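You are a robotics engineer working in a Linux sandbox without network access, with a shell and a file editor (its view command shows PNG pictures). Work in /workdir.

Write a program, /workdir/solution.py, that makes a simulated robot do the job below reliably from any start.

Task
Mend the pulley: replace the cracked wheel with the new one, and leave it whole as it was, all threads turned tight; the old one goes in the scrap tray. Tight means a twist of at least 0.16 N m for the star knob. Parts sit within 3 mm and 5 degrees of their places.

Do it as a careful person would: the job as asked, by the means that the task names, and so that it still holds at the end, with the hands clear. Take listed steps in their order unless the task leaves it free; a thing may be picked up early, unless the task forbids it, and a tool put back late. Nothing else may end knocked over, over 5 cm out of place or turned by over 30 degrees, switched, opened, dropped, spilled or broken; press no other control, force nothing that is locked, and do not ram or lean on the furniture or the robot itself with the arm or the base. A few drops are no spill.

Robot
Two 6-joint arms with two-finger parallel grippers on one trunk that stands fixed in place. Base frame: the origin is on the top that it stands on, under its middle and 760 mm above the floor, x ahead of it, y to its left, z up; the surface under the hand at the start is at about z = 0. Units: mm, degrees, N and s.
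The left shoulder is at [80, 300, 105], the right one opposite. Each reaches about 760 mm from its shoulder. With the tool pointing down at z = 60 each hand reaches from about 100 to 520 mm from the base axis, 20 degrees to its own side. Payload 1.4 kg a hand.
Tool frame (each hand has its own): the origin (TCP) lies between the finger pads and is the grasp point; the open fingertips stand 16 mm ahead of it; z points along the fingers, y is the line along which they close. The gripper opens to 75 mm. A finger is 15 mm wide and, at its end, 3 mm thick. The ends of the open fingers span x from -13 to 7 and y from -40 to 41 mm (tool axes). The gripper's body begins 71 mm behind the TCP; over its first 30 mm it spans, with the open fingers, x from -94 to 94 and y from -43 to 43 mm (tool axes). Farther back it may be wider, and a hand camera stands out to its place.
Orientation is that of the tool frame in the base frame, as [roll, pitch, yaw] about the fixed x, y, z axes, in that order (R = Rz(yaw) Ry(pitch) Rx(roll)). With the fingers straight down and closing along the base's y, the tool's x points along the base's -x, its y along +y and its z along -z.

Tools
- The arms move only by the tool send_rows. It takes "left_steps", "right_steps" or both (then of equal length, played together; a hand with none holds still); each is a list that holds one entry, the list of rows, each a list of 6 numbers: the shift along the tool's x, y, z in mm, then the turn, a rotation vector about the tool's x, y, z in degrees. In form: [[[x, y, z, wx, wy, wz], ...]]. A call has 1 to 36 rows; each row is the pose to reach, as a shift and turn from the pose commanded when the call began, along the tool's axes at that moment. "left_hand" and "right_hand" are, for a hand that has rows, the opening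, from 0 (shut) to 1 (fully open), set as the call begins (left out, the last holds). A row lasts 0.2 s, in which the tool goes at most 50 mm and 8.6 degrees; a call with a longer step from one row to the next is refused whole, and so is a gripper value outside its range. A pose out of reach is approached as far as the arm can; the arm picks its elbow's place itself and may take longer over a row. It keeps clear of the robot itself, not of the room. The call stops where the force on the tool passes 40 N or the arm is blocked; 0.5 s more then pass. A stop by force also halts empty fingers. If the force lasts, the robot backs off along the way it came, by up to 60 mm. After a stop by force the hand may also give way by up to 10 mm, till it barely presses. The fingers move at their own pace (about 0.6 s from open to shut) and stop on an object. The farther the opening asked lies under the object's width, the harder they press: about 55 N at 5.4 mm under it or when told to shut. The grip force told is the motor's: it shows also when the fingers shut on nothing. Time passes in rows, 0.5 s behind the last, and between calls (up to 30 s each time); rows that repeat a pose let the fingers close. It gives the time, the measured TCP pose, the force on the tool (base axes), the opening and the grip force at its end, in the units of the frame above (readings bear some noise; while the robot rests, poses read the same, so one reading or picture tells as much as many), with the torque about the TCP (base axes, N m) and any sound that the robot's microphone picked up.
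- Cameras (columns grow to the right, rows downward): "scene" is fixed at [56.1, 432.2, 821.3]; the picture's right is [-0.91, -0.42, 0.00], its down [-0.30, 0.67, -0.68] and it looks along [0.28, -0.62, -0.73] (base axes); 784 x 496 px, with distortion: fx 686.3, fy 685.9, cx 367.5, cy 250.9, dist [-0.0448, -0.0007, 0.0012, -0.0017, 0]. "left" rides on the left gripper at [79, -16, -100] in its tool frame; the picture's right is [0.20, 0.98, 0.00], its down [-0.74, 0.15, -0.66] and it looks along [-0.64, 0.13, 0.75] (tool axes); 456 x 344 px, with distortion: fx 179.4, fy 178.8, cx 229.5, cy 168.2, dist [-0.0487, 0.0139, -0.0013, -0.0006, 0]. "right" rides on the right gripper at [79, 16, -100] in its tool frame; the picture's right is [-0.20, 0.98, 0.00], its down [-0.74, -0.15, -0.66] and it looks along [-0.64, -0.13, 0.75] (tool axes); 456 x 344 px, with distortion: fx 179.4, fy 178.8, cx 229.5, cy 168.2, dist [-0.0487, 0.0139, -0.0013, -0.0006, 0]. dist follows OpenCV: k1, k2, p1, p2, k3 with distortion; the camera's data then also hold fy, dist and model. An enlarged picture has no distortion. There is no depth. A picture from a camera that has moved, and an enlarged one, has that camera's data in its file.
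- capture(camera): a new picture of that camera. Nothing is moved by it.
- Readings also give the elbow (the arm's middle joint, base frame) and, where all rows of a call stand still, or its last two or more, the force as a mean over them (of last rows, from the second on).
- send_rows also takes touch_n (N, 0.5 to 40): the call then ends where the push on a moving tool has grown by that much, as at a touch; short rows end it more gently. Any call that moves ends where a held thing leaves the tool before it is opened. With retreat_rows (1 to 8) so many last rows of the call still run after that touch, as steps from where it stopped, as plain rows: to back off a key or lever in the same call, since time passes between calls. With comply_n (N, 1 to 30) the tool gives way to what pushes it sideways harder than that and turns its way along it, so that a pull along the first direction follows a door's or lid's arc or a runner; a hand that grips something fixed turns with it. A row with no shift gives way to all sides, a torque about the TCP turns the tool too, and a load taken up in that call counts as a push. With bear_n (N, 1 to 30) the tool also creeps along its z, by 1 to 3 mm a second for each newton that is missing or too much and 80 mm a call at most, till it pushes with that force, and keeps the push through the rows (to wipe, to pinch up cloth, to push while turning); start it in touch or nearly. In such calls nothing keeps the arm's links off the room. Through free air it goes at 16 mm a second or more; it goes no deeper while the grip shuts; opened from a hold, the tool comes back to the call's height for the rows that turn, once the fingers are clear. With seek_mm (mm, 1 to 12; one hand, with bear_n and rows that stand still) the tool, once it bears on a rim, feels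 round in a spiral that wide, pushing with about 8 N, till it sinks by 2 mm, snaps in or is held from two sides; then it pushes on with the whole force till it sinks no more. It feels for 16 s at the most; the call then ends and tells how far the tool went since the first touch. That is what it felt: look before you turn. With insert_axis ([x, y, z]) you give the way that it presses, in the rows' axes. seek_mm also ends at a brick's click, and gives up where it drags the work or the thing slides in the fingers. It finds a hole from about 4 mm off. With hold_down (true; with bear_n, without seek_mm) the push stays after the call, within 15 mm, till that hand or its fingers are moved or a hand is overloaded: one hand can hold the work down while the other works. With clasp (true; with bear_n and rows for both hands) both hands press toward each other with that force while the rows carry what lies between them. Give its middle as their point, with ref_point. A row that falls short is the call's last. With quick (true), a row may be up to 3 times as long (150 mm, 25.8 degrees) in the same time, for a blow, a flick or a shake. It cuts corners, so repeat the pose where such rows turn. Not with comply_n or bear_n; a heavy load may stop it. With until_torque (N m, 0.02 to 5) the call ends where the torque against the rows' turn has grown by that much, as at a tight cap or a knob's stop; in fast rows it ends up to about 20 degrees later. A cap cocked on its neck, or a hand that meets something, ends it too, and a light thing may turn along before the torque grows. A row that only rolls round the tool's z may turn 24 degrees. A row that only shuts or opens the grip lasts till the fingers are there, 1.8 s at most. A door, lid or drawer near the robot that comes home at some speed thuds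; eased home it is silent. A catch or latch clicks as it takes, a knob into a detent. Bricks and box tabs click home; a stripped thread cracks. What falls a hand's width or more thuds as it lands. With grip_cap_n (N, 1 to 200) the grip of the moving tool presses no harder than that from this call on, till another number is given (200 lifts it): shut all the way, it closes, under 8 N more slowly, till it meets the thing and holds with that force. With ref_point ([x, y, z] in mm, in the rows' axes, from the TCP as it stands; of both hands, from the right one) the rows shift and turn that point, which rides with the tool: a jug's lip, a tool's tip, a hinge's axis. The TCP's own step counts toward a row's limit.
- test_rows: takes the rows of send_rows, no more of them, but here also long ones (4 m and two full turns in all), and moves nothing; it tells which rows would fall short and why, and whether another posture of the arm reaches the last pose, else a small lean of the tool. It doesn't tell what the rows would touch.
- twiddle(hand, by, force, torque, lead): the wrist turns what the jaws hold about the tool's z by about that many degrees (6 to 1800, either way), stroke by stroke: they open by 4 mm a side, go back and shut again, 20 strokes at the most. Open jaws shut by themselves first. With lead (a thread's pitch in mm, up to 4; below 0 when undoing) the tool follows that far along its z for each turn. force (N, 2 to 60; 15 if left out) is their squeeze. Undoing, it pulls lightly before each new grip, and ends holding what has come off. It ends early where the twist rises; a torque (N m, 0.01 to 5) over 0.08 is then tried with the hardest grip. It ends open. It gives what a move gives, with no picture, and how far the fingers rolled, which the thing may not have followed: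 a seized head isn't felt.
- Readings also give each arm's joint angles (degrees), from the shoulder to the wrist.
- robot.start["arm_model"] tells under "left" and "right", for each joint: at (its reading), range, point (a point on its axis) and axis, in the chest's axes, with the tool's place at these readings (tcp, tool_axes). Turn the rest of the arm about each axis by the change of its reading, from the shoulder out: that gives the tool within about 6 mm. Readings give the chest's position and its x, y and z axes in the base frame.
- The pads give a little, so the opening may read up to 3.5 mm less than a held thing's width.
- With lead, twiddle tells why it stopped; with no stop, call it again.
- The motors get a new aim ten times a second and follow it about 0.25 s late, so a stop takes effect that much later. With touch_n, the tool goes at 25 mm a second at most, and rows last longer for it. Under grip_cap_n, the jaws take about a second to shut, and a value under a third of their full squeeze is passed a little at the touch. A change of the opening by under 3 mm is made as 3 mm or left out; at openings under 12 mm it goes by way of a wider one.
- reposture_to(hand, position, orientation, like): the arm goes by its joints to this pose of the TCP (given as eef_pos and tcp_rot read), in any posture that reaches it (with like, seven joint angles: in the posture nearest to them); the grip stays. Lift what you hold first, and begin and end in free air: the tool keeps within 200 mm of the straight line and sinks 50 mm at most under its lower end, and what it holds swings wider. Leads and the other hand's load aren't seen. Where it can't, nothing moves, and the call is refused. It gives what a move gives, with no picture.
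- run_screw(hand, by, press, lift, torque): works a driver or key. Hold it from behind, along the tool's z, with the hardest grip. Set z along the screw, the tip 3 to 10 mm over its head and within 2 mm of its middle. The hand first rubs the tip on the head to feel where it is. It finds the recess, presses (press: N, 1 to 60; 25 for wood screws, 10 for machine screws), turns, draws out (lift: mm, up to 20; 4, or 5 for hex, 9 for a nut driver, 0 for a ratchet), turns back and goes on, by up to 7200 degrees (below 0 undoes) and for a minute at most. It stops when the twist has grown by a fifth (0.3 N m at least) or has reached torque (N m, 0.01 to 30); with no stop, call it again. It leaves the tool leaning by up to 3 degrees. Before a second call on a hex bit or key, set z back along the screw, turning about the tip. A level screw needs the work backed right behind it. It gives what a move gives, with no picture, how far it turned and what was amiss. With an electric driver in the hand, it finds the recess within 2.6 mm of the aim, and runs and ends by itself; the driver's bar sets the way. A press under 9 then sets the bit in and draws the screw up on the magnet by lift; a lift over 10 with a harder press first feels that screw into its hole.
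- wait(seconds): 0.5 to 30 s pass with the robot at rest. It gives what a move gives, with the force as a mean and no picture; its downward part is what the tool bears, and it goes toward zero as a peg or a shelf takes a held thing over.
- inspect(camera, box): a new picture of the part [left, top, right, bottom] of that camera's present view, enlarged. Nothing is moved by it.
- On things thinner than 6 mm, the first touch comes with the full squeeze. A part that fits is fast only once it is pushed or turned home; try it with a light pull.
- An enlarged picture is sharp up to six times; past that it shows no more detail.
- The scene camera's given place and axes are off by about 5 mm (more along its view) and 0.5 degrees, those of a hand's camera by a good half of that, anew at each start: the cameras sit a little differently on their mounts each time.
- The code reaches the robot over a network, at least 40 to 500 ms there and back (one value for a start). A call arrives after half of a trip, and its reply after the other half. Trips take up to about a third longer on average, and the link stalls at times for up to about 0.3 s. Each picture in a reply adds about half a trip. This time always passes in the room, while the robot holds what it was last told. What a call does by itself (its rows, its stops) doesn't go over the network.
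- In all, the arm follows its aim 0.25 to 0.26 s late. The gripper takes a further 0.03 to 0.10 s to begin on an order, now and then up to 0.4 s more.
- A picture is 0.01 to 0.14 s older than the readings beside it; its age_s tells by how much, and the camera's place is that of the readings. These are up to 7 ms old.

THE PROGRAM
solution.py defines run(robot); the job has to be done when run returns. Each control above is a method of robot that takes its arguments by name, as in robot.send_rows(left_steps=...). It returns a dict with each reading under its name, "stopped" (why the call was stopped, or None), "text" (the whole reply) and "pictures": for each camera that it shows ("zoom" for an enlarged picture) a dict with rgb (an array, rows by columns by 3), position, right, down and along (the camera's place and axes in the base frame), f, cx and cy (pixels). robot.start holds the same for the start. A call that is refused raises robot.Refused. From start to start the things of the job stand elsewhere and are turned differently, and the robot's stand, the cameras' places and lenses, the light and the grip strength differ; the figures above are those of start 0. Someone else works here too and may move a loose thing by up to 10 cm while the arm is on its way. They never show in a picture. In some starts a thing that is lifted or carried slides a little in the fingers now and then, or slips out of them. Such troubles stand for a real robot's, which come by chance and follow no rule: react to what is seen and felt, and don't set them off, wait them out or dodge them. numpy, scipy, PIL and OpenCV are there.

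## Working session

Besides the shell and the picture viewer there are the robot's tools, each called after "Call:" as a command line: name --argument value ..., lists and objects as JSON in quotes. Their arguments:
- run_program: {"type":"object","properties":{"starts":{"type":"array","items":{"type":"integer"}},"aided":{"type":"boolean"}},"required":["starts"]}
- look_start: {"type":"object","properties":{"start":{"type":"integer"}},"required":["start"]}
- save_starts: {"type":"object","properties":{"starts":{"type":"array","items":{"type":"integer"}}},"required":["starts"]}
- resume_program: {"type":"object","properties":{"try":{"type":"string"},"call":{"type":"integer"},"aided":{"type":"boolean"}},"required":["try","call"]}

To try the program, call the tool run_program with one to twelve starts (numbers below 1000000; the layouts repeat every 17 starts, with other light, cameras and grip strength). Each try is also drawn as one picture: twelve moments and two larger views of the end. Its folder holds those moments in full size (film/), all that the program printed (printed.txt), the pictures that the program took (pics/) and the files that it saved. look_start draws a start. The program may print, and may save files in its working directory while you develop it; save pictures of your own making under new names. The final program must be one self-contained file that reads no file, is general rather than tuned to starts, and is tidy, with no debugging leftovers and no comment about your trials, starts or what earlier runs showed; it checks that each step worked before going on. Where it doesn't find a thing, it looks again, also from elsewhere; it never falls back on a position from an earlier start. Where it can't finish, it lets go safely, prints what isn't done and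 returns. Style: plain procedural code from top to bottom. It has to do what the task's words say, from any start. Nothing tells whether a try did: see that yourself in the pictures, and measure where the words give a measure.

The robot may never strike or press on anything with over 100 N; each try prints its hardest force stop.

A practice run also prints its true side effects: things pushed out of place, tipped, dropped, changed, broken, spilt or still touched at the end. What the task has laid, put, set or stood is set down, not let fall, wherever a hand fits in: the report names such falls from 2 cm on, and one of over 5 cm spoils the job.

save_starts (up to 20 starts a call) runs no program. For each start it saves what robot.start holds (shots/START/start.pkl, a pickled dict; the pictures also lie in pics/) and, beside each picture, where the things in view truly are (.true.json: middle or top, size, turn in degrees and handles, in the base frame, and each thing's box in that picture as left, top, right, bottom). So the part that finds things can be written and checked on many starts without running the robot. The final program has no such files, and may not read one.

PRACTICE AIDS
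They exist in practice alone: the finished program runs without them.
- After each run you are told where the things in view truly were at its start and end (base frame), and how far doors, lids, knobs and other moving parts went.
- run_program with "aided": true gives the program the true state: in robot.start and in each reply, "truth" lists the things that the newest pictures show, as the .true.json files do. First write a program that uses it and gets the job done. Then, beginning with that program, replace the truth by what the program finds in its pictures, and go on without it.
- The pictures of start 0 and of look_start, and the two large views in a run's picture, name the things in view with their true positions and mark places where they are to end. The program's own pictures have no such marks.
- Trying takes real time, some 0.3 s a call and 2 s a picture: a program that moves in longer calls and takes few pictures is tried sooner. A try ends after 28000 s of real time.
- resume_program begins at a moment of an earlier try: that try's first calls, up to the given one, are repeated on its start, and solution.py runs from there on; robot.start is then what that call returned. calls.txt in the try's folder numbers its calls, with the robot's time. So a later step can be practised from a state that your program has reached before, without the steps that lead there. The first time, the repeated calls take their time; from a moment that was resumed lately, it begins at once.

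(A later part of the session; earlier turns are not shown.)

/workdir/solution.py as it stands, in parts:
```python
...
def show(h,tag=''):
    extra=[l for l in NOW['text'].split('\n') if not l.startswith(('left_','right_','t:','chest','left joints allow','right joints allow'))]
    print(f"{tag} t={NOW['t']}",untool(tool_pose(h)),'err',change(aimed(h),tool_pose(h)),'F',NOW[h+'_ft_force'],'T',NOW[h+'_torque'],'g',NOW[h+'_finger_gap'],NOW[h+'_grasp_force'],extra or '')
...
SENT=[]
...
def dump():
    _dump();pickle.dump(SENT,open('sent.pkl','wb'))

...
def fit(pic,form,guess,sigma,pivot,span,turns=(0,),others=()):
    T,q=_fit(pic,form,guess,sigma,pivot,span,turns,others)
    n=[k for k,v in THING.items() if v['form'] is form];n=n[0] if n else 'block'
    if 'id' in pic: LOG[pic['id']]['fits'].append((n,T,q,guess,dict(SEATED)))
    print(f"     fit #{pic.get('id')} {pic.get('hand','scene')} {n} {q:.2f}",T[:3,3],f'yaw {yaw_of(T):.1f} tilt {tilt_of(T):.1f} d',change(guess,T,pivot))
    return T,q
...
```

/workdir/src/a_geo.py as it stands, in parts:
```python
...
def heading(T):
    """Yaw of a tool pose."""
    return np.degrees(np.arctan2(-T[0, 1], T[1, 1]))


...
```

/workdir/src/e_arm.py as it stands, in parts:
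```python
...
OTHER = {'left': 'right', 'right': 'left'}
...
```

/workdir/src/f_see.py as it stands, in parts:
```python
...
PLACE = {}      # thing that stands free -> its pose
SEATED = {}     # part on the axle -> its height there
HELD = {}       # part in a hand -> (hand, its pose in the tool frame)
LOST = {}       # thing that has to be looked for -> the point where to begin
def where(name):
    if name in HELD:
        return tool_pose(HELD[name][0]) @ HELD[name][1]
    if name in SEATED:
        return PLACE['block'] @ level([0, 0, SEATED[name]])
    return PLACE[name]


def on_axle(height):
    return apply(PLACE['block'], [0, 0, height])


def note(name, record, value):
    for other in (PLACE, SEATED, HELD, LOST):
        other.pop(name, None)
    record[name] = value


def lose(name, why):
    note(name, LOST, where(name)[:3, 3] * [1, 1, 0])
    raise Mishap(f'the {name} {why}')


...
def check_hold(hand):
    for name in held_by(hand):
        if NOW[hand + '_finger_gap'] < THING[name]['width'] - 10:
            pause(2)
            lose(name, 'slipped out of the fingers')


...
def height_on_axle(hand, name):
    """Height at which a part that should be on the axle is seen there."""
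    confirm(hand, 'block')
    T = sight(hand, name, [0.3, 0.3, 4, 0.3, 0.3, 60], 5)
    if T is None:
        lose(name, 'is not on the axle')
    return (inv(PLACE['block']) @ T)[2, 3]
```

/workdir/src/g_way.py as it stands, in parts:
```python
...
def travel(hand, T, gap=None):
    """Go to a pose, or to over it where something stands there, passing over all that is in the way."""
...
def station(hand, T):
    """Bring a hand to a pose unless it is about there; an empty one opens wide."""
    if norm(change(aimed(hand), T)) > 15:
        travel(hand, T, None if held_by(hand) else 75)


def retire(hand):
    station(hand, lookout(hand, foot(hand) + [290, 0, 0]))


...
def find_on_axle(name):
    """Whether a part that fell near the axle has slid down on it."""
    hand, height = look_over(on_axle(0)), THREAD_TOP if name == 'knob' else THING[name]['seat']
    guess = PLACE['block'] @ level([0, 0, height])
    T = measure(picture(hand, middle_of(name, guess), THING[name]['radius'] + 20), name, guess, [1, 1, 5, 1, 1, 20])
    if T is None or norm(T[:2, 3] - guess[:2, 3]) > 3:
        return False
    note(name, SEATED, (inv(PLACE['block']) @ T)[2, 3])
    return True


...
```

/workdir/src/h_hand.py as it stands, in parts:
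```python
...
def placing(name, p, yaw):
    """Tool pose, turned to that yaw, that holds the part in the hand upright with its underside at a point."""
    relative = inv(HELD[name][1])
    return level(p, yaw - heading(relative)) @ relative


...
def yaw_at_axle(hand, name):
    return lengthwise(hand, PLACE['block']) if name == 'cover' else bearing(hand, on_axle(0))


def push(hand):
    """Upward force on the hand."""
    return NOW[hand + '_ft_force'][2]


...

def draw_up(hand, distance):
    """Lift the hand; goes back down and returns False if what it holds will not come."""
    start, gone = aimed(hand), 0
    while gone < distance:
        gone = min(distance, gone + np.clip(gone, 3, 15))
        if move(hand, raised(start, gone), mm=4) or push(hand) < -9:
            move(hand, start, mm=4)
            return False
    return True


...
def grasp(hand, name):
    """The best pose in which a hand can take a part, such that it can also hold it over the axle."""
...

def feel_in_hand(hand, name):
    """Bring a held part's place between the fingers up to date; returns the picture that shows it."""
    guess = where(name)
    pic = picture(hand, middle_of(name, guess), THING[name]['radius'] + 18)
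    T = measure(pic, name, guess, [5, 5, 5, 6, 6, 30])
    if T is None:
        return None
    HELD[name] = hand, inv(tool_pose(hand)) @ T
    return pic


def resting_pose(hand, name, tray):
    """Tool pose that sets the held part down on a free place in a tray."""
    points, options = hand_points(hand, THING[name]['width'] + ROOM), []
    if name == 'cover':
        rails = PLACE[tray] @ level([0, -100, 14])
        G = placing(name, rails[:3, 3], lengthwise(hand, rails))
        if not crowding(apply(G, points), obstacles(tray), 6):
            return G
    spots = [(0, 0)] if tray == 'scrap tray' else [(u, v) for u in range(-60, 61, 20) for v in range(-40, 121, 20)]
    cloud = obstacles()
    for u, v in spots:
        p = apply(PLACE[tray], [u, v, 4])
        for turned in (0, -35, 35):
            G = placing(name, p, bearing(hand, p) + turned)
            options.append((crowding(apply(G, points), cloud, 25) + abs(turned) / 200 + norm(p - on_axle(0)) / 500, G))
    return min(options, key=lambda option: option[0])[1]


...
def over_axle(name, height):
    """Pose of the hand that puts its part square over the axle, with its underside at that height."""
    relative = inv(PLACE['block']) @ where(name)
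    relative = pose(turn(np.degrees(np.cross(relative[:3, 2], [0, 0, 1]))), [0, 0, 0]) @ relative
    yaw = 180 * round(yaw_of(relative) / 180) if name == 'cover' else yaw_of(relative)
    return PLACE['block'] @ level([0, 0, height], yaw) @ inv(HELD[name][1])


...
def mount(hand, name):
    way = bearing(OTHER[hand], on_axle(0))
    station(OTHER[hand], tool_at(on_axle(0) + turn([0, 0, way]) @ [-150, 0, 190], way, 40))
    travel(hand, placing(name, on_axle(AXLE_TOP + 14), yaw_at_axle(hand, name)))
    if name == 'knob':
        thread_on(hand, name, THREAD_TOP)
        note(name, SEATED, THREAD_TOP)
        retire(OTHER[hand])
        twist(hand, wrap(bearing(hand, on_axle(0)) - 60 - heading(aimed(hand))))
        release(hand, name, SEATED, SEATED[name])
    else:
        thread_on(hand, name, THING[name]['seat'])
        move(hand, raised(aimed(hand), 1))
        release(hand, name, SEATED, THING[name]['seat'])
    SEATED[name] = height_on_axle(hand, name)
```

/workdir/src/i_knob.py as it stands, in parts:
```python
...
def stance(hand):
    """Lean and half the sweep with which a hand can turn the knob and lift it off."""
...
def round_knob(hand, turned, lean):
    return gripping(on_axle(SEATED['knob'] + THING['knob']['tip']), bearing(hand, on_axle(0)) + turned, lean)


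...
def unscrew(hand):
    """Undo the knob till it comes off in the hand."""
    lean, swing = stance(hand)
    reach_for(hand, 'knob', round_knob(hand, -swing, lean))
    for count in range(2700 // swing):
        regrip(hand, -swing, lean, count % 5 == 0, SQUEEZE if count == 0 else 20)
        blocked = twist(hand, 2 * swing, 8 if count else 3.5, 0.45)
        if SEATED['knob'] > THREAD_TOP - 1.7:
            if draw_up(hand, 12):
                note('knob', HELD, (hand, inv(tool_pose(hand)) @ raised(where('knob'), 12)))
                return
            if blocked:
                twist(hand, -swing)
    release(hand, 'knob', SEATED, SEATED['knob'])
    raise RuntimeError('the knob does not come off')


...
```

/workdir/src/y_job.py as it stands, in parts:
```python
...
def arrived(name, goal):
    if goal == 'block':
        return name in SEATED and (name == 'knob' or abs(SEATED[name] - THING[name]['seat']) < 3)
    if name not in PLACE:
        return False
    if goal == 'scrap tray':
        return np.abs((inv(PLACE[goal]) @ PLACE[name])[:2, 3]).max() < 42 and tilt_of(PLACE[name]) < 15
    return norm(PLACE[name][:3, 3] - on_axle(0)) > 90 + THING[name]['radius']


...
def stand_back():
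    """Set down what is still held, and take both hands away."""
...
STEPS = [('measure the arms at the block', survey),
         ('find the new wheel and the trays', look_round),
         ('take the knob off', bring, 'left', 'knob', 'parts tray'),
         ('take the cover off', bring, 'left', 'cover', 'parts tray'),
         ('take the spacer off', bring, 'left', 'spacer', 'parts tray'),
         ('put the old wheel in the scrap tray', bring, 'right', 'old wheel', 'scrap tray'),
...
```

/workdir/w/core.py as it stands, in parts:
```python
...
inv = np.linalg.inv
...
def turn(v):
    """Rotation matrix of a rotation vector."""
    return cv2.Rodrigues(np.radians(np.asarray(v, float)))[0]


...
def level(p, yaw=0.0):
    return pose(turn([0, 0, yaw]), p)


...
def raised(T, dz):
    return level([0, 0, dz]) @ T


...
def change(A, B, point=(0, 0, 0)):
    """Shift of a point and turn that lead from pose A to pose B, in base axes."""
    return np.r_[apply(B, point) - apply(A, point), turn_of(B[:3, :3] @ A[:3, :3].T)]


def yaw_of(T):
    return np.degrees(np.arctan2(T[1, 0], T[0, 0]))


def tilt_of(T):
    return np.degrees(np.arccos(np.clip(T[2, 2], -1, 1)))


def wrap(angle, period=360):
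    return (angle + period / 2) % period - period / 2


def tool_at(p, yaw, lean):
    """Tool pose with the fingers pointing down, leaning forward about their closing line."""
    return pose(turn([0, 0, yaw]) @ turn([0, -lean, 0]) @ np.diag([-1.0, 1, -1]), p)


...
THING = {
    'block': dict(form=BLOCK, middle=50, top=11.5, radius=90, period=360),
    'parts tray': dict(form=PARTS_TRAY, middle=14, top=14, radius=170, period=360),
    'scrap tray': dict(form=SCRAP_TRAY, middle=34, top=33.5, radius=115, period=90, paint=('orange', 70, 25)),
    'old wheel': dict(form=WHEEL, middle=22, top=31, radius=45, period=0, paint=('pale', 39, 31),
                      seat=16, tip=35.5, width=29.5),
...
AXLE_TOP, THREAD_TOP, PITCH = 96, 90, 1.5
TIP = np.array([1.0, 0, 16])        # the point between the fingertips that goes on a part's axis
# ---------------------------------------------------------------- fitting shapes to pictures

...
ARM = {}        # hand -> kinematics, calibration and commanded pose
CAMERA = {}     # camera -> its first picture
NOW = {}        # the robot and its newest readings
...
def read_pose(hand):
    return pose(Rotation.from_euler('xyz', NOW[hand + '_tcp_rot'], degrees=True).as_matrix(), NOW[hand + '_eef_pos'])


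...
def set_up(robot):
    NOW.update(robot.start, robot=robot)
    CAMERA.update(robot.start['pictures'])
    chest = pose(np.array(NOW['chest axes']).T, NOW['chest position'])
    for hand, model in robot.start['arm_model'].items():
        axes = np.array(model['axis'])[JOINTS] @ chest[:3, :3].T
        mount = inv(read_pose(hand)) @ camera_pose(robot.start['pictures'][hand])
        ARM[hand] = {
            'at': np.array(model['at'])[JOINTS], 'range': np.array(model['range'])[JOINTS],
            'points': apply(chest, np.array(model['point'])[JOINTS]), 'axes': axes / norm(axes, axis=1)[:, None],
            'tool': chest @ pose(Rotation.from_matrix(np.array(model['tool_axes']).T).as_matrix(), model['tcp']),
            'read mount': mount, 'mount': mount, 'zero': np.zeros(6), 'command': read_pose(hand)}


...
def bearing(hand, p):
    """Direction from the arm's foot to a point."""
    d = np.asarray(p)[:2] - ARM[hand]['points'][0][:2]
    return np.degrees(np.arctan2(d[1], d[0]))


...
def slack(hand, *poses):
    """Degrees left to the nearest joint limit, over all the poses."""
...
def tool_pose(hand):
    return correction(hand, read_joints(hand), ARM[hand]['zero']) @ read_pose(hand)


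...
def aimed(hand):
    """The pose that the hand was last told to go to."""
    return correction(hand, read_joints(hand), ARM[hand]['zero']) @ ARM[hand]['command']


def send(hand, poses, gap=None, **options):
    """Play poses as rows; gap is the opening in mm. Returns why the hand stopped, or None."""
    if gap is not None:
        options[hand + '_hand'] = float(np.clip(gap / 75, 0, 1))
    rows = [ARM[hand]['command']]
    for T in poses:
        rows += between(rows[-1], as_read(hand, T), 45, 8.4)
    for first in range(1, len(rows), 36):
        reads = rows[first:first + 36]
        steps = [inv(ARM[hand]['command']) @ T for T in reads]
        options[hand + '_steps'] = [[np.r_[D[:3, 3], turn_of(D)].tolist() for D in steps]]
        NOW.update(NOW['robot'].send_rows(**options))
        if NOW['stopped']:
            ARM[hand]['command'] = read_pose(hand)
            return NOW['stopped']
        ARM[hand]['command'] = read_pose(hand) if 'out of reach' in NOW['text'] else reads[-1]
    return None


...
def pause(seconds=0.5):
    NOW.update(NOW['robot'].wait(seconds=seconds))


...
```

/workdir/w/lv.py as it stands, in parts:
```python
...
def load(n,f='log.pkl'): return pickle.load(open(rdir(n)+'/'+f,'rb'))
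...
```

```bash
cd /workdir; python3 - <<'E'
p='src/h_hand.py';s=open(p).read()
s=s.replace('feel_in_hand','see_in_hand')
s=s.replace('''def draw_up(hand, distance):''','''def draw_up(hand, distance, limit=13):''')
s=s.replace("gone + np.clip(gone, 3, 15))","gone + np.clip(gone - 4, 2, 15))").replace("push(hand) < -9:","push(hand) < -limit:")
s=s.replace("    SEATED[name] = height_on_axle(hand, name)\n","    note_height(name, height_on_axle(hand, name))\n")
open(p,'w').write(s)
p='src/i_knob.py';s=open(p).read()
s=s.replace("draw_up(hand, 12)","draw_up(hand, 12, 8)")
open(p,'w').write(s)
p='src/f_see.py';s=open(p).read()
s=s.replace('''def lose(name, why):''','''def note_height(name, height):
    seat = THING[name]['seat']
    note(name, SEATED, seat if abs(height - seat) < 3 and name != 'knob' else height)


def lose(name, why):''')
open(p,'w').write(s)
p='src/g_way.py';s=open(p).read()
s=s.replace("note(name, SEATED, (inv(PLACE['block']) @ T)[2, 3])","note_height(name, (inv(PLACE['block']) @ T)[2, 3])")
open(p,'w').write(s)
p='src/y_job.py';s=open(p).read()
s=s.replace("abs(SEATED[name] - THING[name]['seat']) < 3)","SEATED[name] == THING[name]['seat'])")
open(p,'w').write(s)
E
cp w/dev.py w/dev_old.py
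cat > w/dev.py <<'E'


# dev hooks
import pickle,time,traceback
np.set_printoptions(precision=1,suppress=True,linewidth=200)
LOG=[];DEV={'calls':0,'depth':0,'f':None};SENT=[]
def tr(*a):
    if DEV['f']: print(f"{DEV['calls']:4d} {NOW.get('t',0):6.1f}"+' '*(1+DEV['depth']),*a,file=DEV['f'],flush=True)
def untool(T):
    y,l,s=Rotation.from_matrix(T[:3,:3]@np.diag([-1.,1,-1])).as_euler('ZYX',degrees=True)
    return np.r_[T[:3,3],y,-l,s]
def short(a): return ' '.join(str(a).split())
def fmt(a):
    if isinstance(a,np.ndarray) and a.shape==(4,4):
        return short(untool(a)) if a[2,2]<0 else short(np.r_[a[:3,3],yaw_of(a),tilt_of(a)])
    if isinstance(a,dict): return '{}'
    if isinstance(a,(float,np.floating)): return f'{a:.2f}'
    if isinstance(a,(list,tuple)): return '('+', '.join(fmt(x) for x in a[:4])+')'
    if callable(a): return a.__name__
    return short(a)
class Spy:
    def __init__(s,robot): s.r=robot;s.start=robot.start;s.Refused=robot.Refused
    def __getattr__(s,n):
        def f(**kw):
            r=getattr(s.r,n)(**kw);DEV['calls']+=1
            if n in('send_rows','wait'):
                extra=[l[:220] for l in r['text'].split('\n') if l and not l.startswith(('left_','right_','t:','chest','left joints allow','right joints allow'))]
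                if extra: tr('!!',extra)
            return r
        return f
def traced(name,quiet=False):
    g=globals()[name]
    def f(*a,**k):
        if not quiet: tr(name,*[fmt(x) for x in a])
        DEV['depth']+=1
        try: r=g(*a,**k)
        except Mishap as e:
            DEV['depth']-=1
            if not getattr(e,'told',0): tr('MISHAP',e);e.told=1
            raise
        DEV['depth']-=1
        if r is not None: tr('=>',name,*([fmt(x) for x in a] if quiet else []),fmt(r))
        return r
    f.__name__=name;globals()[name]=f
_picture=picture
def picture(camera,point,radius):
    p=_picture(camera,np.asarray(point,float),radius);p['id']=len(LOG)
    LOG.append(dict(pic=p,cam=camera,tag='',fits=[],state=(dict(PLACE),dict(SEATED),dict(HELD)),now={k:v for k,v in NOW.items() if k not in('robot','pictures','truth','arm_model')}));return p
def dump():
    for l in LOG: l['pic'].pop('smooth',None)
    pickle.dump(LOG,open('log.pkl','wb'));pickle.dump(ARM,open('arm.pkl','wb'));pickle.dump(SENT,open('sent.pkl','wb'))
_send=send
def send(hand,poses,gap=None,**o):
    before=read_pose(hand)
    try: return _send(hand,poses,gap,**o)
    finally:
        SENT.append((hand,before,ARM[hand]['command'].copy(),read_pose(hand),NOW[hand+'_ft_force'],NOW[hand+'_torque'],'',NOW['t']))
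        tr('. '+hand[0],fmt(tool_pose(hand)),'e',short(change(aimed(hand),tool_pose(hand))),'F',*NOW[hand+'_ft_force'],'Tz',NOW[hand+'_torque'][2],'g',NOW[hand+'_finger_gap'])
_fit=fit
def fit(pic,form,guess,sigma,pivot,span,turns=(0,),others=()):
    T,q=_fit(pic,form,guess,sigma,pivot,span,turns,others)
    n=[k for k,v in THING.items() if v['form'] is form];n=n[0] if n else 'block'
    if 'id' in pic: LOG[pic['id']]['fits'].append((n,T,q,guess,dict(SEATED)))
    tr(f"fit #{pic.get('id')} {pic.get('hand','scene')} {n} {q:.2f}",fmt(T),'d',short(change(guess,T,pivot)))
    return T,q
_painted=painted
def painted(pic,name,T):
    r=_painted(pic,name,T)
    if not r: tr('  not painted',name)
    return r
for _n in 'find travel reach_for take set_down mount unscrew screw_down tighten close_in lower draw_up release twist'.split(): traced(_n)
for _n in 'watch height_on_axle calibrate stance find_on_axle'.split(): traced(_n,True)
_persist=persist
def persist(step,*a):
    tr('STEP',step.__name__,*a)
    pause()
    pickle.dump(({k:globals()[k] for k in('ARM','PLACE','SEATED','HELD','LOST')},{c:{k:v for k,v in p.items() if k!='smooth'} for c,p in CAMERA.items()},DEV['calls'],DEV['step']),open(f"cp_{DEV['step']}.pkl",'wb'))
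    DEV['step']+=1
    return _persist(globals()[step.__name__],*a)
_run=run
def run(robot):
    DEV.update(f=open('trace.txt','w'),step=0);t0=time.time()
    try:
        if RESUME:
            st,cam,DEV['calls'],DEV['step']=pickle.load(open(RESUME,'rb'));CAMERA.update(cam)
            for k,v in st.items(): globals()[k].update(v)
            NOW.update(robot.start,robot=Spy(robot))
            try:
                for s in STEPS[DEV['step']:]: persist(*s[1:])
            except RuntimeError as e: print('Stopped',e)
            stand_back()
        else: _run(Spy(robot))
    except Exception: tr(traceback.format_exc());raise
    finally: dump();print('wall',round(time.time()-t0),'t',NOW['t'],'calls',DEV['calls'])
RESUME=None
E
cat > w/mk.sh <<'E'
#!/bin/bash
# mk.sh [experiment.py] : program + dev hooks + experiment
cd /workdir; cat src/[a-y]_*.py w/dev.py "$@" > solution.py; cat src/[a-y]_*.py > w/core.py
E
w/mk.sh; python3 -m pyflakes w/core.py 2>&1 | head
cat > w/t14.py <<'E'
# offline: planning for all layouts
from ov import *
import core,pickle,json,glob,time
np.set_printoptions(precision=0)
class R: pass
def untool(T):
    y,l,s=Rotation.from_matrix(T[:3,:3]@np.diag([-1.,1,-1])).as_euler('ZYX',degrees=True)
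    return np.r_[T[:3,3],y,-l,s]
worst={}
def move(hand,*poses,**k):
    s=min(slack(hand,T) for T in poses);worst['s']=min(worst.get('s',99),s);ARM[hand]['command']=poses[-1]
core.move=move;core.aimed=lambda h:ARM[h]['command'];core.tool_pose=lambda h:ARM[h]['command'];core.take_up_sag=lambda h:None
for s in range(17):
    st=pickle.load(open(f'/workdir/shots/{s}/start.pkl','rb'));r=R();r.start=st;set_up(r)
    tr={t['name']:t for f in glob.glob(f'/workdir/shots/{s}/pics/*.true.json') for t in json.load(open(f))['things'] if 'centre' in t}
    for d in(PLACE,SEATED,HELD,LOST): d.clear()
    for n,tn in(('block','pulley cover'),('parts tray','left pulley parts tray'),('scrap tray',)*2,('new wheel',)*2):
        g=tr[tn];PLACE[n]=level(g['centre'][:2]+[4*(n=='new wheel')],g['yaw'])
    SEATED.update({'old wheel':16,'spacer':60,'cover':72,'knob':81})
    out=[f'{s} {stance("left")}'];t0=time.time()
    for _,f,*a in STEPS:
        if f is not bring: continue
        h,n,goal=a;worst.clear()
        if goal!='block': retire(OTHER[h])
        G=grasp(h,n)
        if n=='knob' and n in SEATED: l,sw=stance(h);G=round_knob(h,sw,l)
        travel(h,G,60);ARM[h]['command']=G
        note(n,HELD,(h,inv(G)@where(n)))
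        if goal!='block':
            move(h,raised(G,AXLE_TOP+8-where(n)[2,3]));U=resting_pose(h,n,goal);travel(h,raised(U,20));move(h,U);note(n,PLACE,where(n));x=(inv(PLACE[goal])@PLACE[n])[:2,3]
        else:
            way=bearing('right',on_axle(0));station('right',tool_at(on_axle(0)+turn([0,0,way])@[-150,0,190],way,40))
            travel(h,placing(n,on_axle(110),yaw_at_axle(h,n)));move(h,over_axle(n,THING[n]['seat']));note(n,SEATED,THING[n]['seat']);x=''
        travel(h,aimed(h))
        out.append(f"{n[:3]} y{wrap(heading(G)-bearing(h,G[:3,3])):.0f} l{untool(G)[4]:.0f} s{worst['s']:.0f}{x}")
    print(' | '.join(out),round(time.time()-t0,1))
E
cd w; python3 t14.py
```

```text
python3.13: No module named pyflakes
0 (20, 60) | kno y61 l20 s5[  0. -20.] | cov y-34 l20 s19[   0. -100.] | spa y0 l20 s24[60.  0.] | old y0 l20 s17[ 0. -0.] | new y0 l20 s15 | spa y0 l20 s24 | cov y-64 l20 s20 | kno y-15 l20 s19 13.3
1 (20, 60) | kno y61 l20 s5[  0. -20.] | cov y-4 l20 s29[   0. -100.] | spa y0 l20 s29[60.  0.] | old y0 l20 s17[-0.  0.] | new y0 l20 s17 | spa y0 l20 s29 | cov y-60 l20 s29 | kno y-15 l20 s27 12.1
2 (20, 60) | kno y61 l20 s5[  0. -20.] | cov y-61 l20 s15[   0. -100.] | spa y0 l20 s24[60.  0.] | old y0 l20 s17[-0.  0.] | new y0 l20 s17 | spa y0 l20 s29 | cov y-58 l20 s15 | kno y-15 l20 s15 11.0
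3 (20, 60) | kno y61 l20 s5[  0. -20.] | cov y-25 l20 s21[   0. -100.] | spa y0 l20 s20[60.  0.] | old y0 l20 s17[0. 0.] | new y0 l20 s17 | spa y0 l20 s29 | cov y-63 l20 s21 | kno y-31 l20 s27 9.4
4 (25, 60) | kno y61 l25 s5[  0. -20.] | cov y-57 l20 s6[   0. -100.] | spa y0 l20 s20[60.  0.] | old y0 l20 s17[0. 0.] | new y0 l20 s11 | spa y0 l20 s20 | cov y-50 l20 s6 | kno y-15 l20 s6 9.1
5 (20, 60) | kno y61 l20 s5[  0. -20.] | cov y-69 l20 s15[   0. -100.] | spa y0 l20 s28[60.  0.] | old y0 l20 s17[0. 0.] | new y0 l20 s17 | spa y0 l20 s30 | cov y-71 l20 s16 | kno y-30 l20 s15 9.7
6 (20, 60) | kno y61 l20 s5[ -0. -20.] | cov y-59 l20 s19[  -0. -100.] | spa y0 l20 s29[60.  0.] | old y0 l20 s17[ 0. -0.] | new y0 l20 s17 | spa y0 l20 s30 | cov y-58 l20 s20 | kno y-15 l20 s19 10.4
7 (20, 60) | kno y61 l20 s5[  0. -20.] | cov y-16 l20 s22[   0. -100.] | spa y0 l20 s28[60. -0.] | old y0 l20 s17[0. 0.] | new y0 l20 s17 | spa y0 l20 s30 | cov y-53 l20 s23 | kno y-15 l20 s28 9.8
8 (20, 60) | kno y61 l20 s5[  0. -20.] | cov y-50 l20 s17[  -0. -100.] | spa y0 l20 s23[60.  0.] | old y0 l20 s17[0. 0.] | new y0 l20 s17 | spa y0 l20 s26 | cov y-58 l20 s17 | kno y-15 l20 s17 9.0
9 (20, 60) | kno y61 l20 s5[  0. -20.] | cov y-33 l20 s20[   0. -100.] | spa y0 l20 s25[60.  0.] | old y0 l20 s17[0. 0.] | new y0 l20 s17 | spa y0 l20 s30 | cov y-81 l20 s21 | kno y-30 l20 s27 9.5
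10 (25, 60) | kno y61 l25 s5[ -0. -20.] | cov y-46 l20 s11[   0. -100.] | spa y0 l20 s20[60.  0.] | old y0 l20 s17[-0.  0.] | new y0 l20 s11 | spa y0 l20 s20 | cov y-50 l20 s13 | kno y-15 l20 s11 10.9
11 (20, 60) | kno y61 l20 s5[  0. -20.] | cov y-39 l20 s20[   0. -100.] | spa y0 l20 s22[60.  0.] | old y0 l20 s17[0. 0.] | new y0 l20 s17 | spa y-15 l20 s26 | cov y-91 l20 s21 | kno y-46 l20 s20 9.8
12 (25, 60) | kno y61 l25 s5[  0. -20.] | cov y-39 l20 s15[   0. -100.] | spa y0 l20 s21[60.  0.] | old y0 l20 s17[-0.  0.] | new y0 l20 s12 | spa y0 l20 s21 | cov y-71 l20 s16 | kno y-31 l20 s15 10.6
13 (20, 60) | kno y61 l20 s5[ -0. -20.] | cov y-16 l20 s25[  -0. -100.] | spa y0 l20 s26[60.  0.] | old y0 l20 s17[-0.  0.] | new y0 l20 s17 | spa y0 l20 s29 | cov y-77 l20 s25 | kno y-30 l20 s27 9.8
14 (20, 60) | kno y61 l20 s5[  0. -20.] | cov y-30 l20 s17[   0. -100.] | spa y0 l20 s17[60. -0.] | old y0 l20 s17[0. 0.] | new y0 l20 s17 | spa y0 l20 s30 | cov y-78 l20 s17 | kno y-31 l20 s27 10.0
15 (20, 60) | kno y61 l20 s5[  0. -20.] | cov y-57 l20 s18[   0. -100.] | spa y0 l20 s20[60. -0.] | old y0 l20 s17[-0.  0.] | new y0 l20 s17 | spa y0 l20 s29 | cov y-86 l20 s19 | kno y-46 l20 s18 8.1
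16 (20, 60) | kno y61 l20 s5[  0. -40.] | cov y-18 l20 s28[60.  0.] | spa y0 l20 s29[-60.  20.] | old y0 l20 s17[0. 0.] | new y0 l20 s14 | spa y-31 l20 s29 | cov y35 l10 s14 | kno y-31 l20 s14 10.7
```

```bash
cd /workdir; sed -i 's/for v in range(-40, 121, 20)/for v in range(-20, 121, 20)/' src/h_hand.py; w/mk.sh; python3 -c "import solution"
```

```text
(no output)
```

Call:
run_program --starts '[100,101,102]'

```text
start 100: the program ran to its end; ended at 1129 s after 569 calls; force stops 0; side effects: none; picture: runs/014_start100/film.png
truly, at the start (base frame, mm): pulley block middle [319.0, 14.0, 48.0], turned -106.0 degrees; new wheel middle [405.0, 235.0, 26.0], turned -98.0 degrees; pulley cover middle [301.0, 20.0, 76.0], turned -106.0 degrees; star knob middle [301.0, 20.0, 95.0], turned -106.0 degrees; cracked wheel middle [301.0, 20.0, 38.0], turned -106.0 degrees; left pulley parts tray middle [331.0, 246.0, 8.0], turned -98.0 degrees; table box left latch middle [287.0, -377.0, 119.0], turned to 148.0 degrees (shut 0.0, open 150.0); scrap tray middle [304.0, -227.0, 17.0], turned -104.0 degrees; tee shirt middle [486.0, 510.0, 22.0], its own corners (two of the hem, then the upper outer ends) [[741.0, 396.0, 3.0], [740.0, 559.0, 9.0], [396.0, 605.0, 35.0], [385.0, 403.0, 46.0]], the middle of its top edge [265.0, 514.0, 8.0], 34% lying open; storage box middle [290.0, -550.0, 80.0], turned -89.0 degrees; table box carry handle middle [537.0, -540.0, 18.0], turned to -0.0 degrees (shut 0.0, open 92.0); box lid middle [550.0, -540.0, 7.0], turned -92.0 degrees; cable pulley leaflet middle [617.0, 31.0, 133.0], turned -91.0 degrees; shorts middle [489.0, 709.0, 10.0], its own corners (two of the hem, then the upper outer ends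) [[227.0, 806.0, 2.0], [277.0, 575.0, 2.0], [742.0, 638.0, 14.0], [687.0, 836.0, 2.0]], the middle of its top edge [722.0, 720.0, 6.0], 49% lying open
truly, at the end (base frame, mm): pulley block middle [319.0, 14.0, 48.0], turned -106.0 degrees; new wheel middle [300.0, 20.0, 38.0], turned -139.0 degrees; pulley cover middle [301.0, 19.0, 76.0], turned -106.0 degrees; star knob middle [300.0, 20.0, 95.0], turned -133.0 degrees; cracked wheel middle [304.0, -227.0, 26.0], turned -142.0 degrees; scrap tray top [304.0, -227.0, 4.0], turned -104.0 degrees; table box left latch middle [287.0, -377.0, 119.0], turned to 148.0 degrees (shut 0.0, open 150.0); left pulley parts tray middle [331.0, 245.0, 8.0], turned -98.0 degrees; scrap tray middle [304.0, -227.0, 17.0], turned -104.0 degrees; storage box middle [290.0, -550.0, 80.0], turned -89.0 degrees; tee shirt middle [486.0, 510.0, 22.0], its own corners (two of the hem, then the upper outer ends) [[741.0, 396.0, 3.0], [740.0, 559.0, 9.0], [396.0, 605.0, 35.0], [385.0, 403.0, 46.0]], the middle of its top edge [265.0, 514.0, 8.0], 34% lying open; table box carry handle middle [537.0, -540.0, 18.0], turned to -0.0 degrees (shut 0.0, open 92.0); box lid middle [550.0, -540.0, 7.0], turned -92.0 degrees; table box right latch middle [293.0, -723.0, 119.0], turned to 148.0 degrees (shut 0.0, open 150.0); cable pulley leaflet middle [617.0, 31.0, 133.0], turned -91.0 degrees
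truly, parts that move: table box left latch turns from 0 (shut) to 150 (open) degrees: 148 at the start, 148 to 148 on the way, 148 at the end; table box carry handle turns from 0 (shut) to 92 (open) degrees: -0 at the start, -0 to -0 on the way, -0 at the end; table box right latch turns from 0 (shut) to 150 (open) degrees: 148 at the start, 148 to 148 on the way, 148 at the end
Trying again: the spacer is not where it was.
The pulley is mended.
wall 3264 t 1129.2 calls 569

start 101: the program ran to its end; ended at 1109 s after 576 calls; force stops 0; side effects: none; picture: runs/014_start101/film.png
truly, at the start (base frame, mm): pulley block middle [206.0, -56.0, 48.0], turned -88.0 degrees; new wheel middle [353.0, 168.0, 26.0], turned -87.0 degrees; pulley cover middle [187.0, -57.0, 76.0], turned -88.0 degrees; star knob middle [187.0, -57.0, 95.0], turned -88.0 degrees; cracked wheel middle [187.0, -57.0, 38.0], turned -88.0 degrees; scrap tray top [283.0, -288.0, 4.0], turned -75.0 degrees; scrap tray middle [283.0, -288.0, 17.0], turned -75.0 degrees; tee shirt middle [436.0, 460.0, 22.0], its own corners (two of the hem, then the upper outer ends) [[691.0, 346.0, 3.0], [690.0, 509.0, 9.0], [346.0, 555.0, 35.0], [335.0, 353.0, 46.0]], the middle of its top edge [215.0, 464.0, 8.0], 34% lying open; table box left latch middle [237.0, -427.0, 119.0], turned to 148.0 degrees (shut 0.0, open 150.0); left pulley parts tray middle [278.0, 164.0, 8.0], turned -87.0 degrees; table box carry handle middle [487.0, -590.0, 18.0], turned to -0.0 degrees (shut 0.0, open 92.0); box lid middle [500.0, -590.0, 7.0], turned -92.0 degrees; cable pulley leaflet middle [577.0, -6.0, 133.0], turned -86.0 degrees; storage box middle [240.0, -600.0, 80.0], turned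 -89.0 degrees; shorts middle [439.0, 659.0, 10.0], its own corners (two of the hem, then the upper outer ends) [[177.0, 756.0, 2.0], [227.0, 525.0, 2.0], [692.0, 588.0, 14.0], [637.0, 786.0, 2.0]], the middle of its top edge [672.0, 670.0, 6.0], 49% lying open
truly, at the end (base frame, mm): pulley block middle [206.0, -56.0, 48.0], turned -88.0 degrees; new wheel middle [186.0, -56.0, 38.0], turned -134.0 degrees; pulley cover middle [186.0, -57.0, 76.0], turned -88.0 degrees; star knob middle [186.0, -57.0, 95.0], turned -87.0 degrees; cracked wheel middle [282.0, -294.0, 26.0], turned -146.0 degrees; scrap tray top [283.0, -288.0, 4.0], turned -75.0 degrees; table box left latch middle [237.0, -427.0, 119.0], turned to 148.0 degrees (shut 0.0, open 150.0); scrap tray middle [283.0, -288.0, 17.0], turned -75.0 degrees; left pulley parts tray middle [278.0, 164.0, 8.0], turned -87.0 degrees; tee shirt middle [436.0, 460.0, 22.0], its own corners (two of the hem, then the upper outer ends) [[691.0, 346.0, 3.0], [690.0, 509.0, 9.0], [346.0, 555.0, 35.0], [335.0, 353.0, 46.0]], the middle of its top edge [215.0, 464.0, 8.0], 34% lying open; storage box middle [240.0, -600.0, 80.0], turned -89.0 degrees; green t-shirt middle [13.0, -580.0, 30.0], its own corners (two of the hem, then the upper outer ends) [[-64.0, -559.0, 2.0], [2.0, -609.0, 5.0], [1.0, -666.0, 1.0], [-42.0, -491.0, 1.0]], the middle of its top edge [112.0, -605.0, 9.0], 18% lying open; table box carry handle middle [487.0, -590.0, 18.0], turned to -0.0 degrees (shut 0.0, open 92.0); box lid middle [500.0, -590.0, 7.0], turned -92.0 degrees; shorts middle [439.0, 659.0, 10.0], its own corners (two of the hem, then the upper outer ends) [[177.0, 756.0, 2.0], [227.0, 525.0, 2.0], [692.0, 588.0, 14.0], [637.0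, 786.0, 2.0]], the middle of its top edge [672.0, 670.0, 6.0], 49% lying open; cable pulley leaflet middle [577.0, -6.0, 133.0], turned -86.0 degrees
truly, parts that move: table box left latch turns from 0 (shut) to 150 (open) degrees: 148 at the start, 148 to 148 on the way, 148 at the end; table box carry handle turns from 0 (shut) to 92 (open) degrees: -0 at the start, -0 to -0 on the way, -0 at the end
The pulley is mended.
wall 3325 t 1109.3 calls 576

start 102: the program ran to its end; ended at 1317 s after 595 calls; force stops 0; side effects: none; picture: runs/014_start102/film.png
truly, at the start (base frame, mm): pulley block middle [299.0, -78.0, 48.0], turned -93.0 degrees; new wheel middle [399.0, 146.0, 26.0], turned -100.0 degrees; pulley cover middle [280.0, -77.0, 76.0], turned -93.0 degrees; star knob middle [280.0, -77.0, 95.0], turned -93.0 degrees; cracked wheel middle [280.0, -77.0, 38.0], turned -93.0 degrees; scrap tray top [378.0, -293.0, 4.0], turned -102.0 degrees; scrap tray middle [378.0, -293.0, 17.0], turned -102.0 degrees; tee shirt middle [486.0, 410.0, 22.0], its own corners (two of the hem, then the upper outer ends) [[741.0, 296.0, 3.0], [740.0, 459.0, 9.0], [396.0, 505.0, 35.0], [385.0, 303.0, 46.0]], the middle of its top edge [265.0, 414.0, 8.0], 34% lying open; left pulley parts tray middle [325.0, 158.0, 8.0], turned -100.0 degrees; table box left latch middle [287.0, -477.0, 119.0], turned to 148.0 degrees (shut 0.0, open 150.0); cable pulley leaflet middle [659.0, -129.0, 133.0], turned -91.0 degrees; shorts middle [489.0, 609.0, 10.0], its own corners (two of the hem, then the upper outer ends) [[227.0, 706.0, 2.0], [277.0, 475.0, 2.0], [742.0, 538.0, 14.0], [687.0, 736.0, 2.0]], the middle of its top edge [722.0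, 620.0, 6.0], 49% lying open; storage box middle [290.0, -650.0, 80.0], turned -89.0 degrees; table box carry handle middle [537.0, -640.0, 18.0], turned to -0.0 degrees (shut 0.0, open 92.0); box lid middle [550.0, -640.0, 7.0], turned -92.0 degrees; sports vest middle [470.0, 707.0, 37.0], its own corners (two of the hem, then the upper outer ends) [[264.0, 747.0, 2.0], [693.0, 684.0, 9.0], [563.0, 715.0, 41.0], [338.0, 748.0, 40.0]], the middle of its top edge [446.0, 721.0, 72.0], 30% lying open
truly, at the end (base frame, mm): pulley block middle [299.0, -78.0, 48.0], turned -94.0 degrees; new wheel middle [280.0, -76.0, 38.0], turned -134.0 degrees; pulley cover middle [280.0, -76.0, 76.0], turned -94.0 degrees; star knob middle [280.0, -77.0, 95.0], turned -70.0 degrees; cracked wheel middle [375.0, -293.0, 26.0], turned -142.0 degrees; scrap tray top [378.0, -293.0, 4.0], turned -102.0 degrees; table box left latch middle [287.0, -477.0, 119.0], turned to 148.0 degrees (shut 0.0, open 150.0); scrap tray middle [378.0, -293.0, 17.0], turned -102.0 degrees; left pulley parts tray middle [325.0, 158.0, 8.0], turned -99.0 degrees; tee shirt middle [486.0, 410.0, 22.0], its own corners (two of the hem, then the upper outer ends) [[741.0, 296.0, 3.0], [740.0, 459.0, 9.0], [396.0, 505.0, 35.0], [385.0, 303.0, 46.0]], the middle of its top edge [265.0, 414.0, 8.0], 34% lying open; storage box middle [290.0, -650.0, 80.0], turned -89.0 degrees; shorts middle [489.0, 609.0, 10.0], its own corners (two of the hem, then the upper outer ends) [[227.0, 706.0, 2.0], [277.0, 475.0, 2.0], [742.0, 538.0, 14.0], [687.0, 736.0, 2.0]], the middle of its top edge [722.0, 620.0, 6.0], 49% lying open; green t-shirt middle [63.0, -630.0, 30.0], its own corners (two of the hem, then the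 upper outer ends) [[-14.0, -609.0, 2.0], [52.0, -659.0, 5.0], [51.0, -716.0, 1.0], [8.0, -541.0, 1.0]], the middle of its top edge [162.0, -655.0, 9.0], 18% lying open; cable pulley leaflet middle [659.0, -129.0, 133.0], turned -91.0 degrees
truly, parts that move: table box left latch turns from 0 (shut) to 150 (open) degrees: 148 at the start, 148 to 148 on the way, 148 at the end; table box carry handle turns from 0 (shut) to 92 (open) degrees: -0 at the start, -0 to -0 on the way, -0 at the end
Trying again: the cover slipped out of the fingers.
The pulley is mended.
wall 3927 t 1315.2 calls 595
```

```bash
cd /workdir; for s in 100 101 102; do echo == $s; grep -E "STEP|MISHAP|not painted|!!" runs/014_start$s/trace.txt | cut -c1-260; done
```

```text
== 100
   0    0.0  STEP survey
  41   93.9  STEP look_round
  54  120.4     not painted scrap tray
  56  123.9  STEP bring left knob parts tray
 167  411.8  STEP bring left cover parts tray
 197  456.7  STEP bring left spacer parts tray
 238  516.9  STEP bring right old wheel scrap tray
 275  576.1  STEP bring left new wheel block
 324  643.8  STEP bring left spacer block
 327  650.9      not painted spacer
 327  650.9   MISHAP the spacer is not where it was
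 330  658.3     not painted spacer
 330  658.3     not painted spacer
 380  724.2  STEP bring left cover block
 425  784.2  STEP bring left knob block
 461  837.0  STEP screw_down left
 538 1081.6    !! ['stopped in row 22 (left hand): the torque grew by the amount asked; the commanded pose is now the measured one']
 563 1117.5  STEP check_scrap
== 101
   0    0.0  STEP survey
  39   86.3  STEP look_round
  43   97.3     not painted new wheel
  52  112.3     not painted scrap tray
  54  116.1  STEP bring left knob parts tray
 174  421.6  STEP bring left cover parts tray
 206  466.9  STEP bring left spacer parts tray
 244  522.5  STEP bring right old wheel scrap tray
 282  582.7  STEP bring left new wheel block
 330  648.5  STEP bring left spacer block
 371  703.2  STEP bring left cover block
 419  762.6  STEP bring left knob block
 472  828.1  STEP screw_down left
 550 1067.7    !! ['stopped in row 22 (left hand): the torque grew by the amount asked; the commanded pose is now the measured one']
 570 1096.8  STEP check_scrap
== 102
   0    0.0  STEP survey
  40  100.1  STEP look_round
  44  111.0     not painted new wheel
  53  128.6     not painted scrap tray
  55  132.8  STEP bring left knob parts tray
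 174  462.6  STEP bring left cover parts tray
 206  518.5  STEP bring left spacer parts tray
 241  581.1  STEP bring right old wheel scrap tray
 279  650.7  STEP bring left new wheel block
 338  748.8  STEP bring left spacer block
 379  815.8  STEP bring left cover block
 394  843.1    !! ['stopped in row 4 (left hand): the held thing left the tool; the commanded pose is now the measured one']
 396  850.4   MISHAP the cover slipped out of the fingers
 454  943.1  STEP bring left knob block
 491 1005.9  STEP screw_down left
 574 1276.2    !! ['stopped in row 20 (left hand): the torque grew by the amount asked; the commanded pose is now the measured one']
 591 1306.5  STEP check_scrap
```

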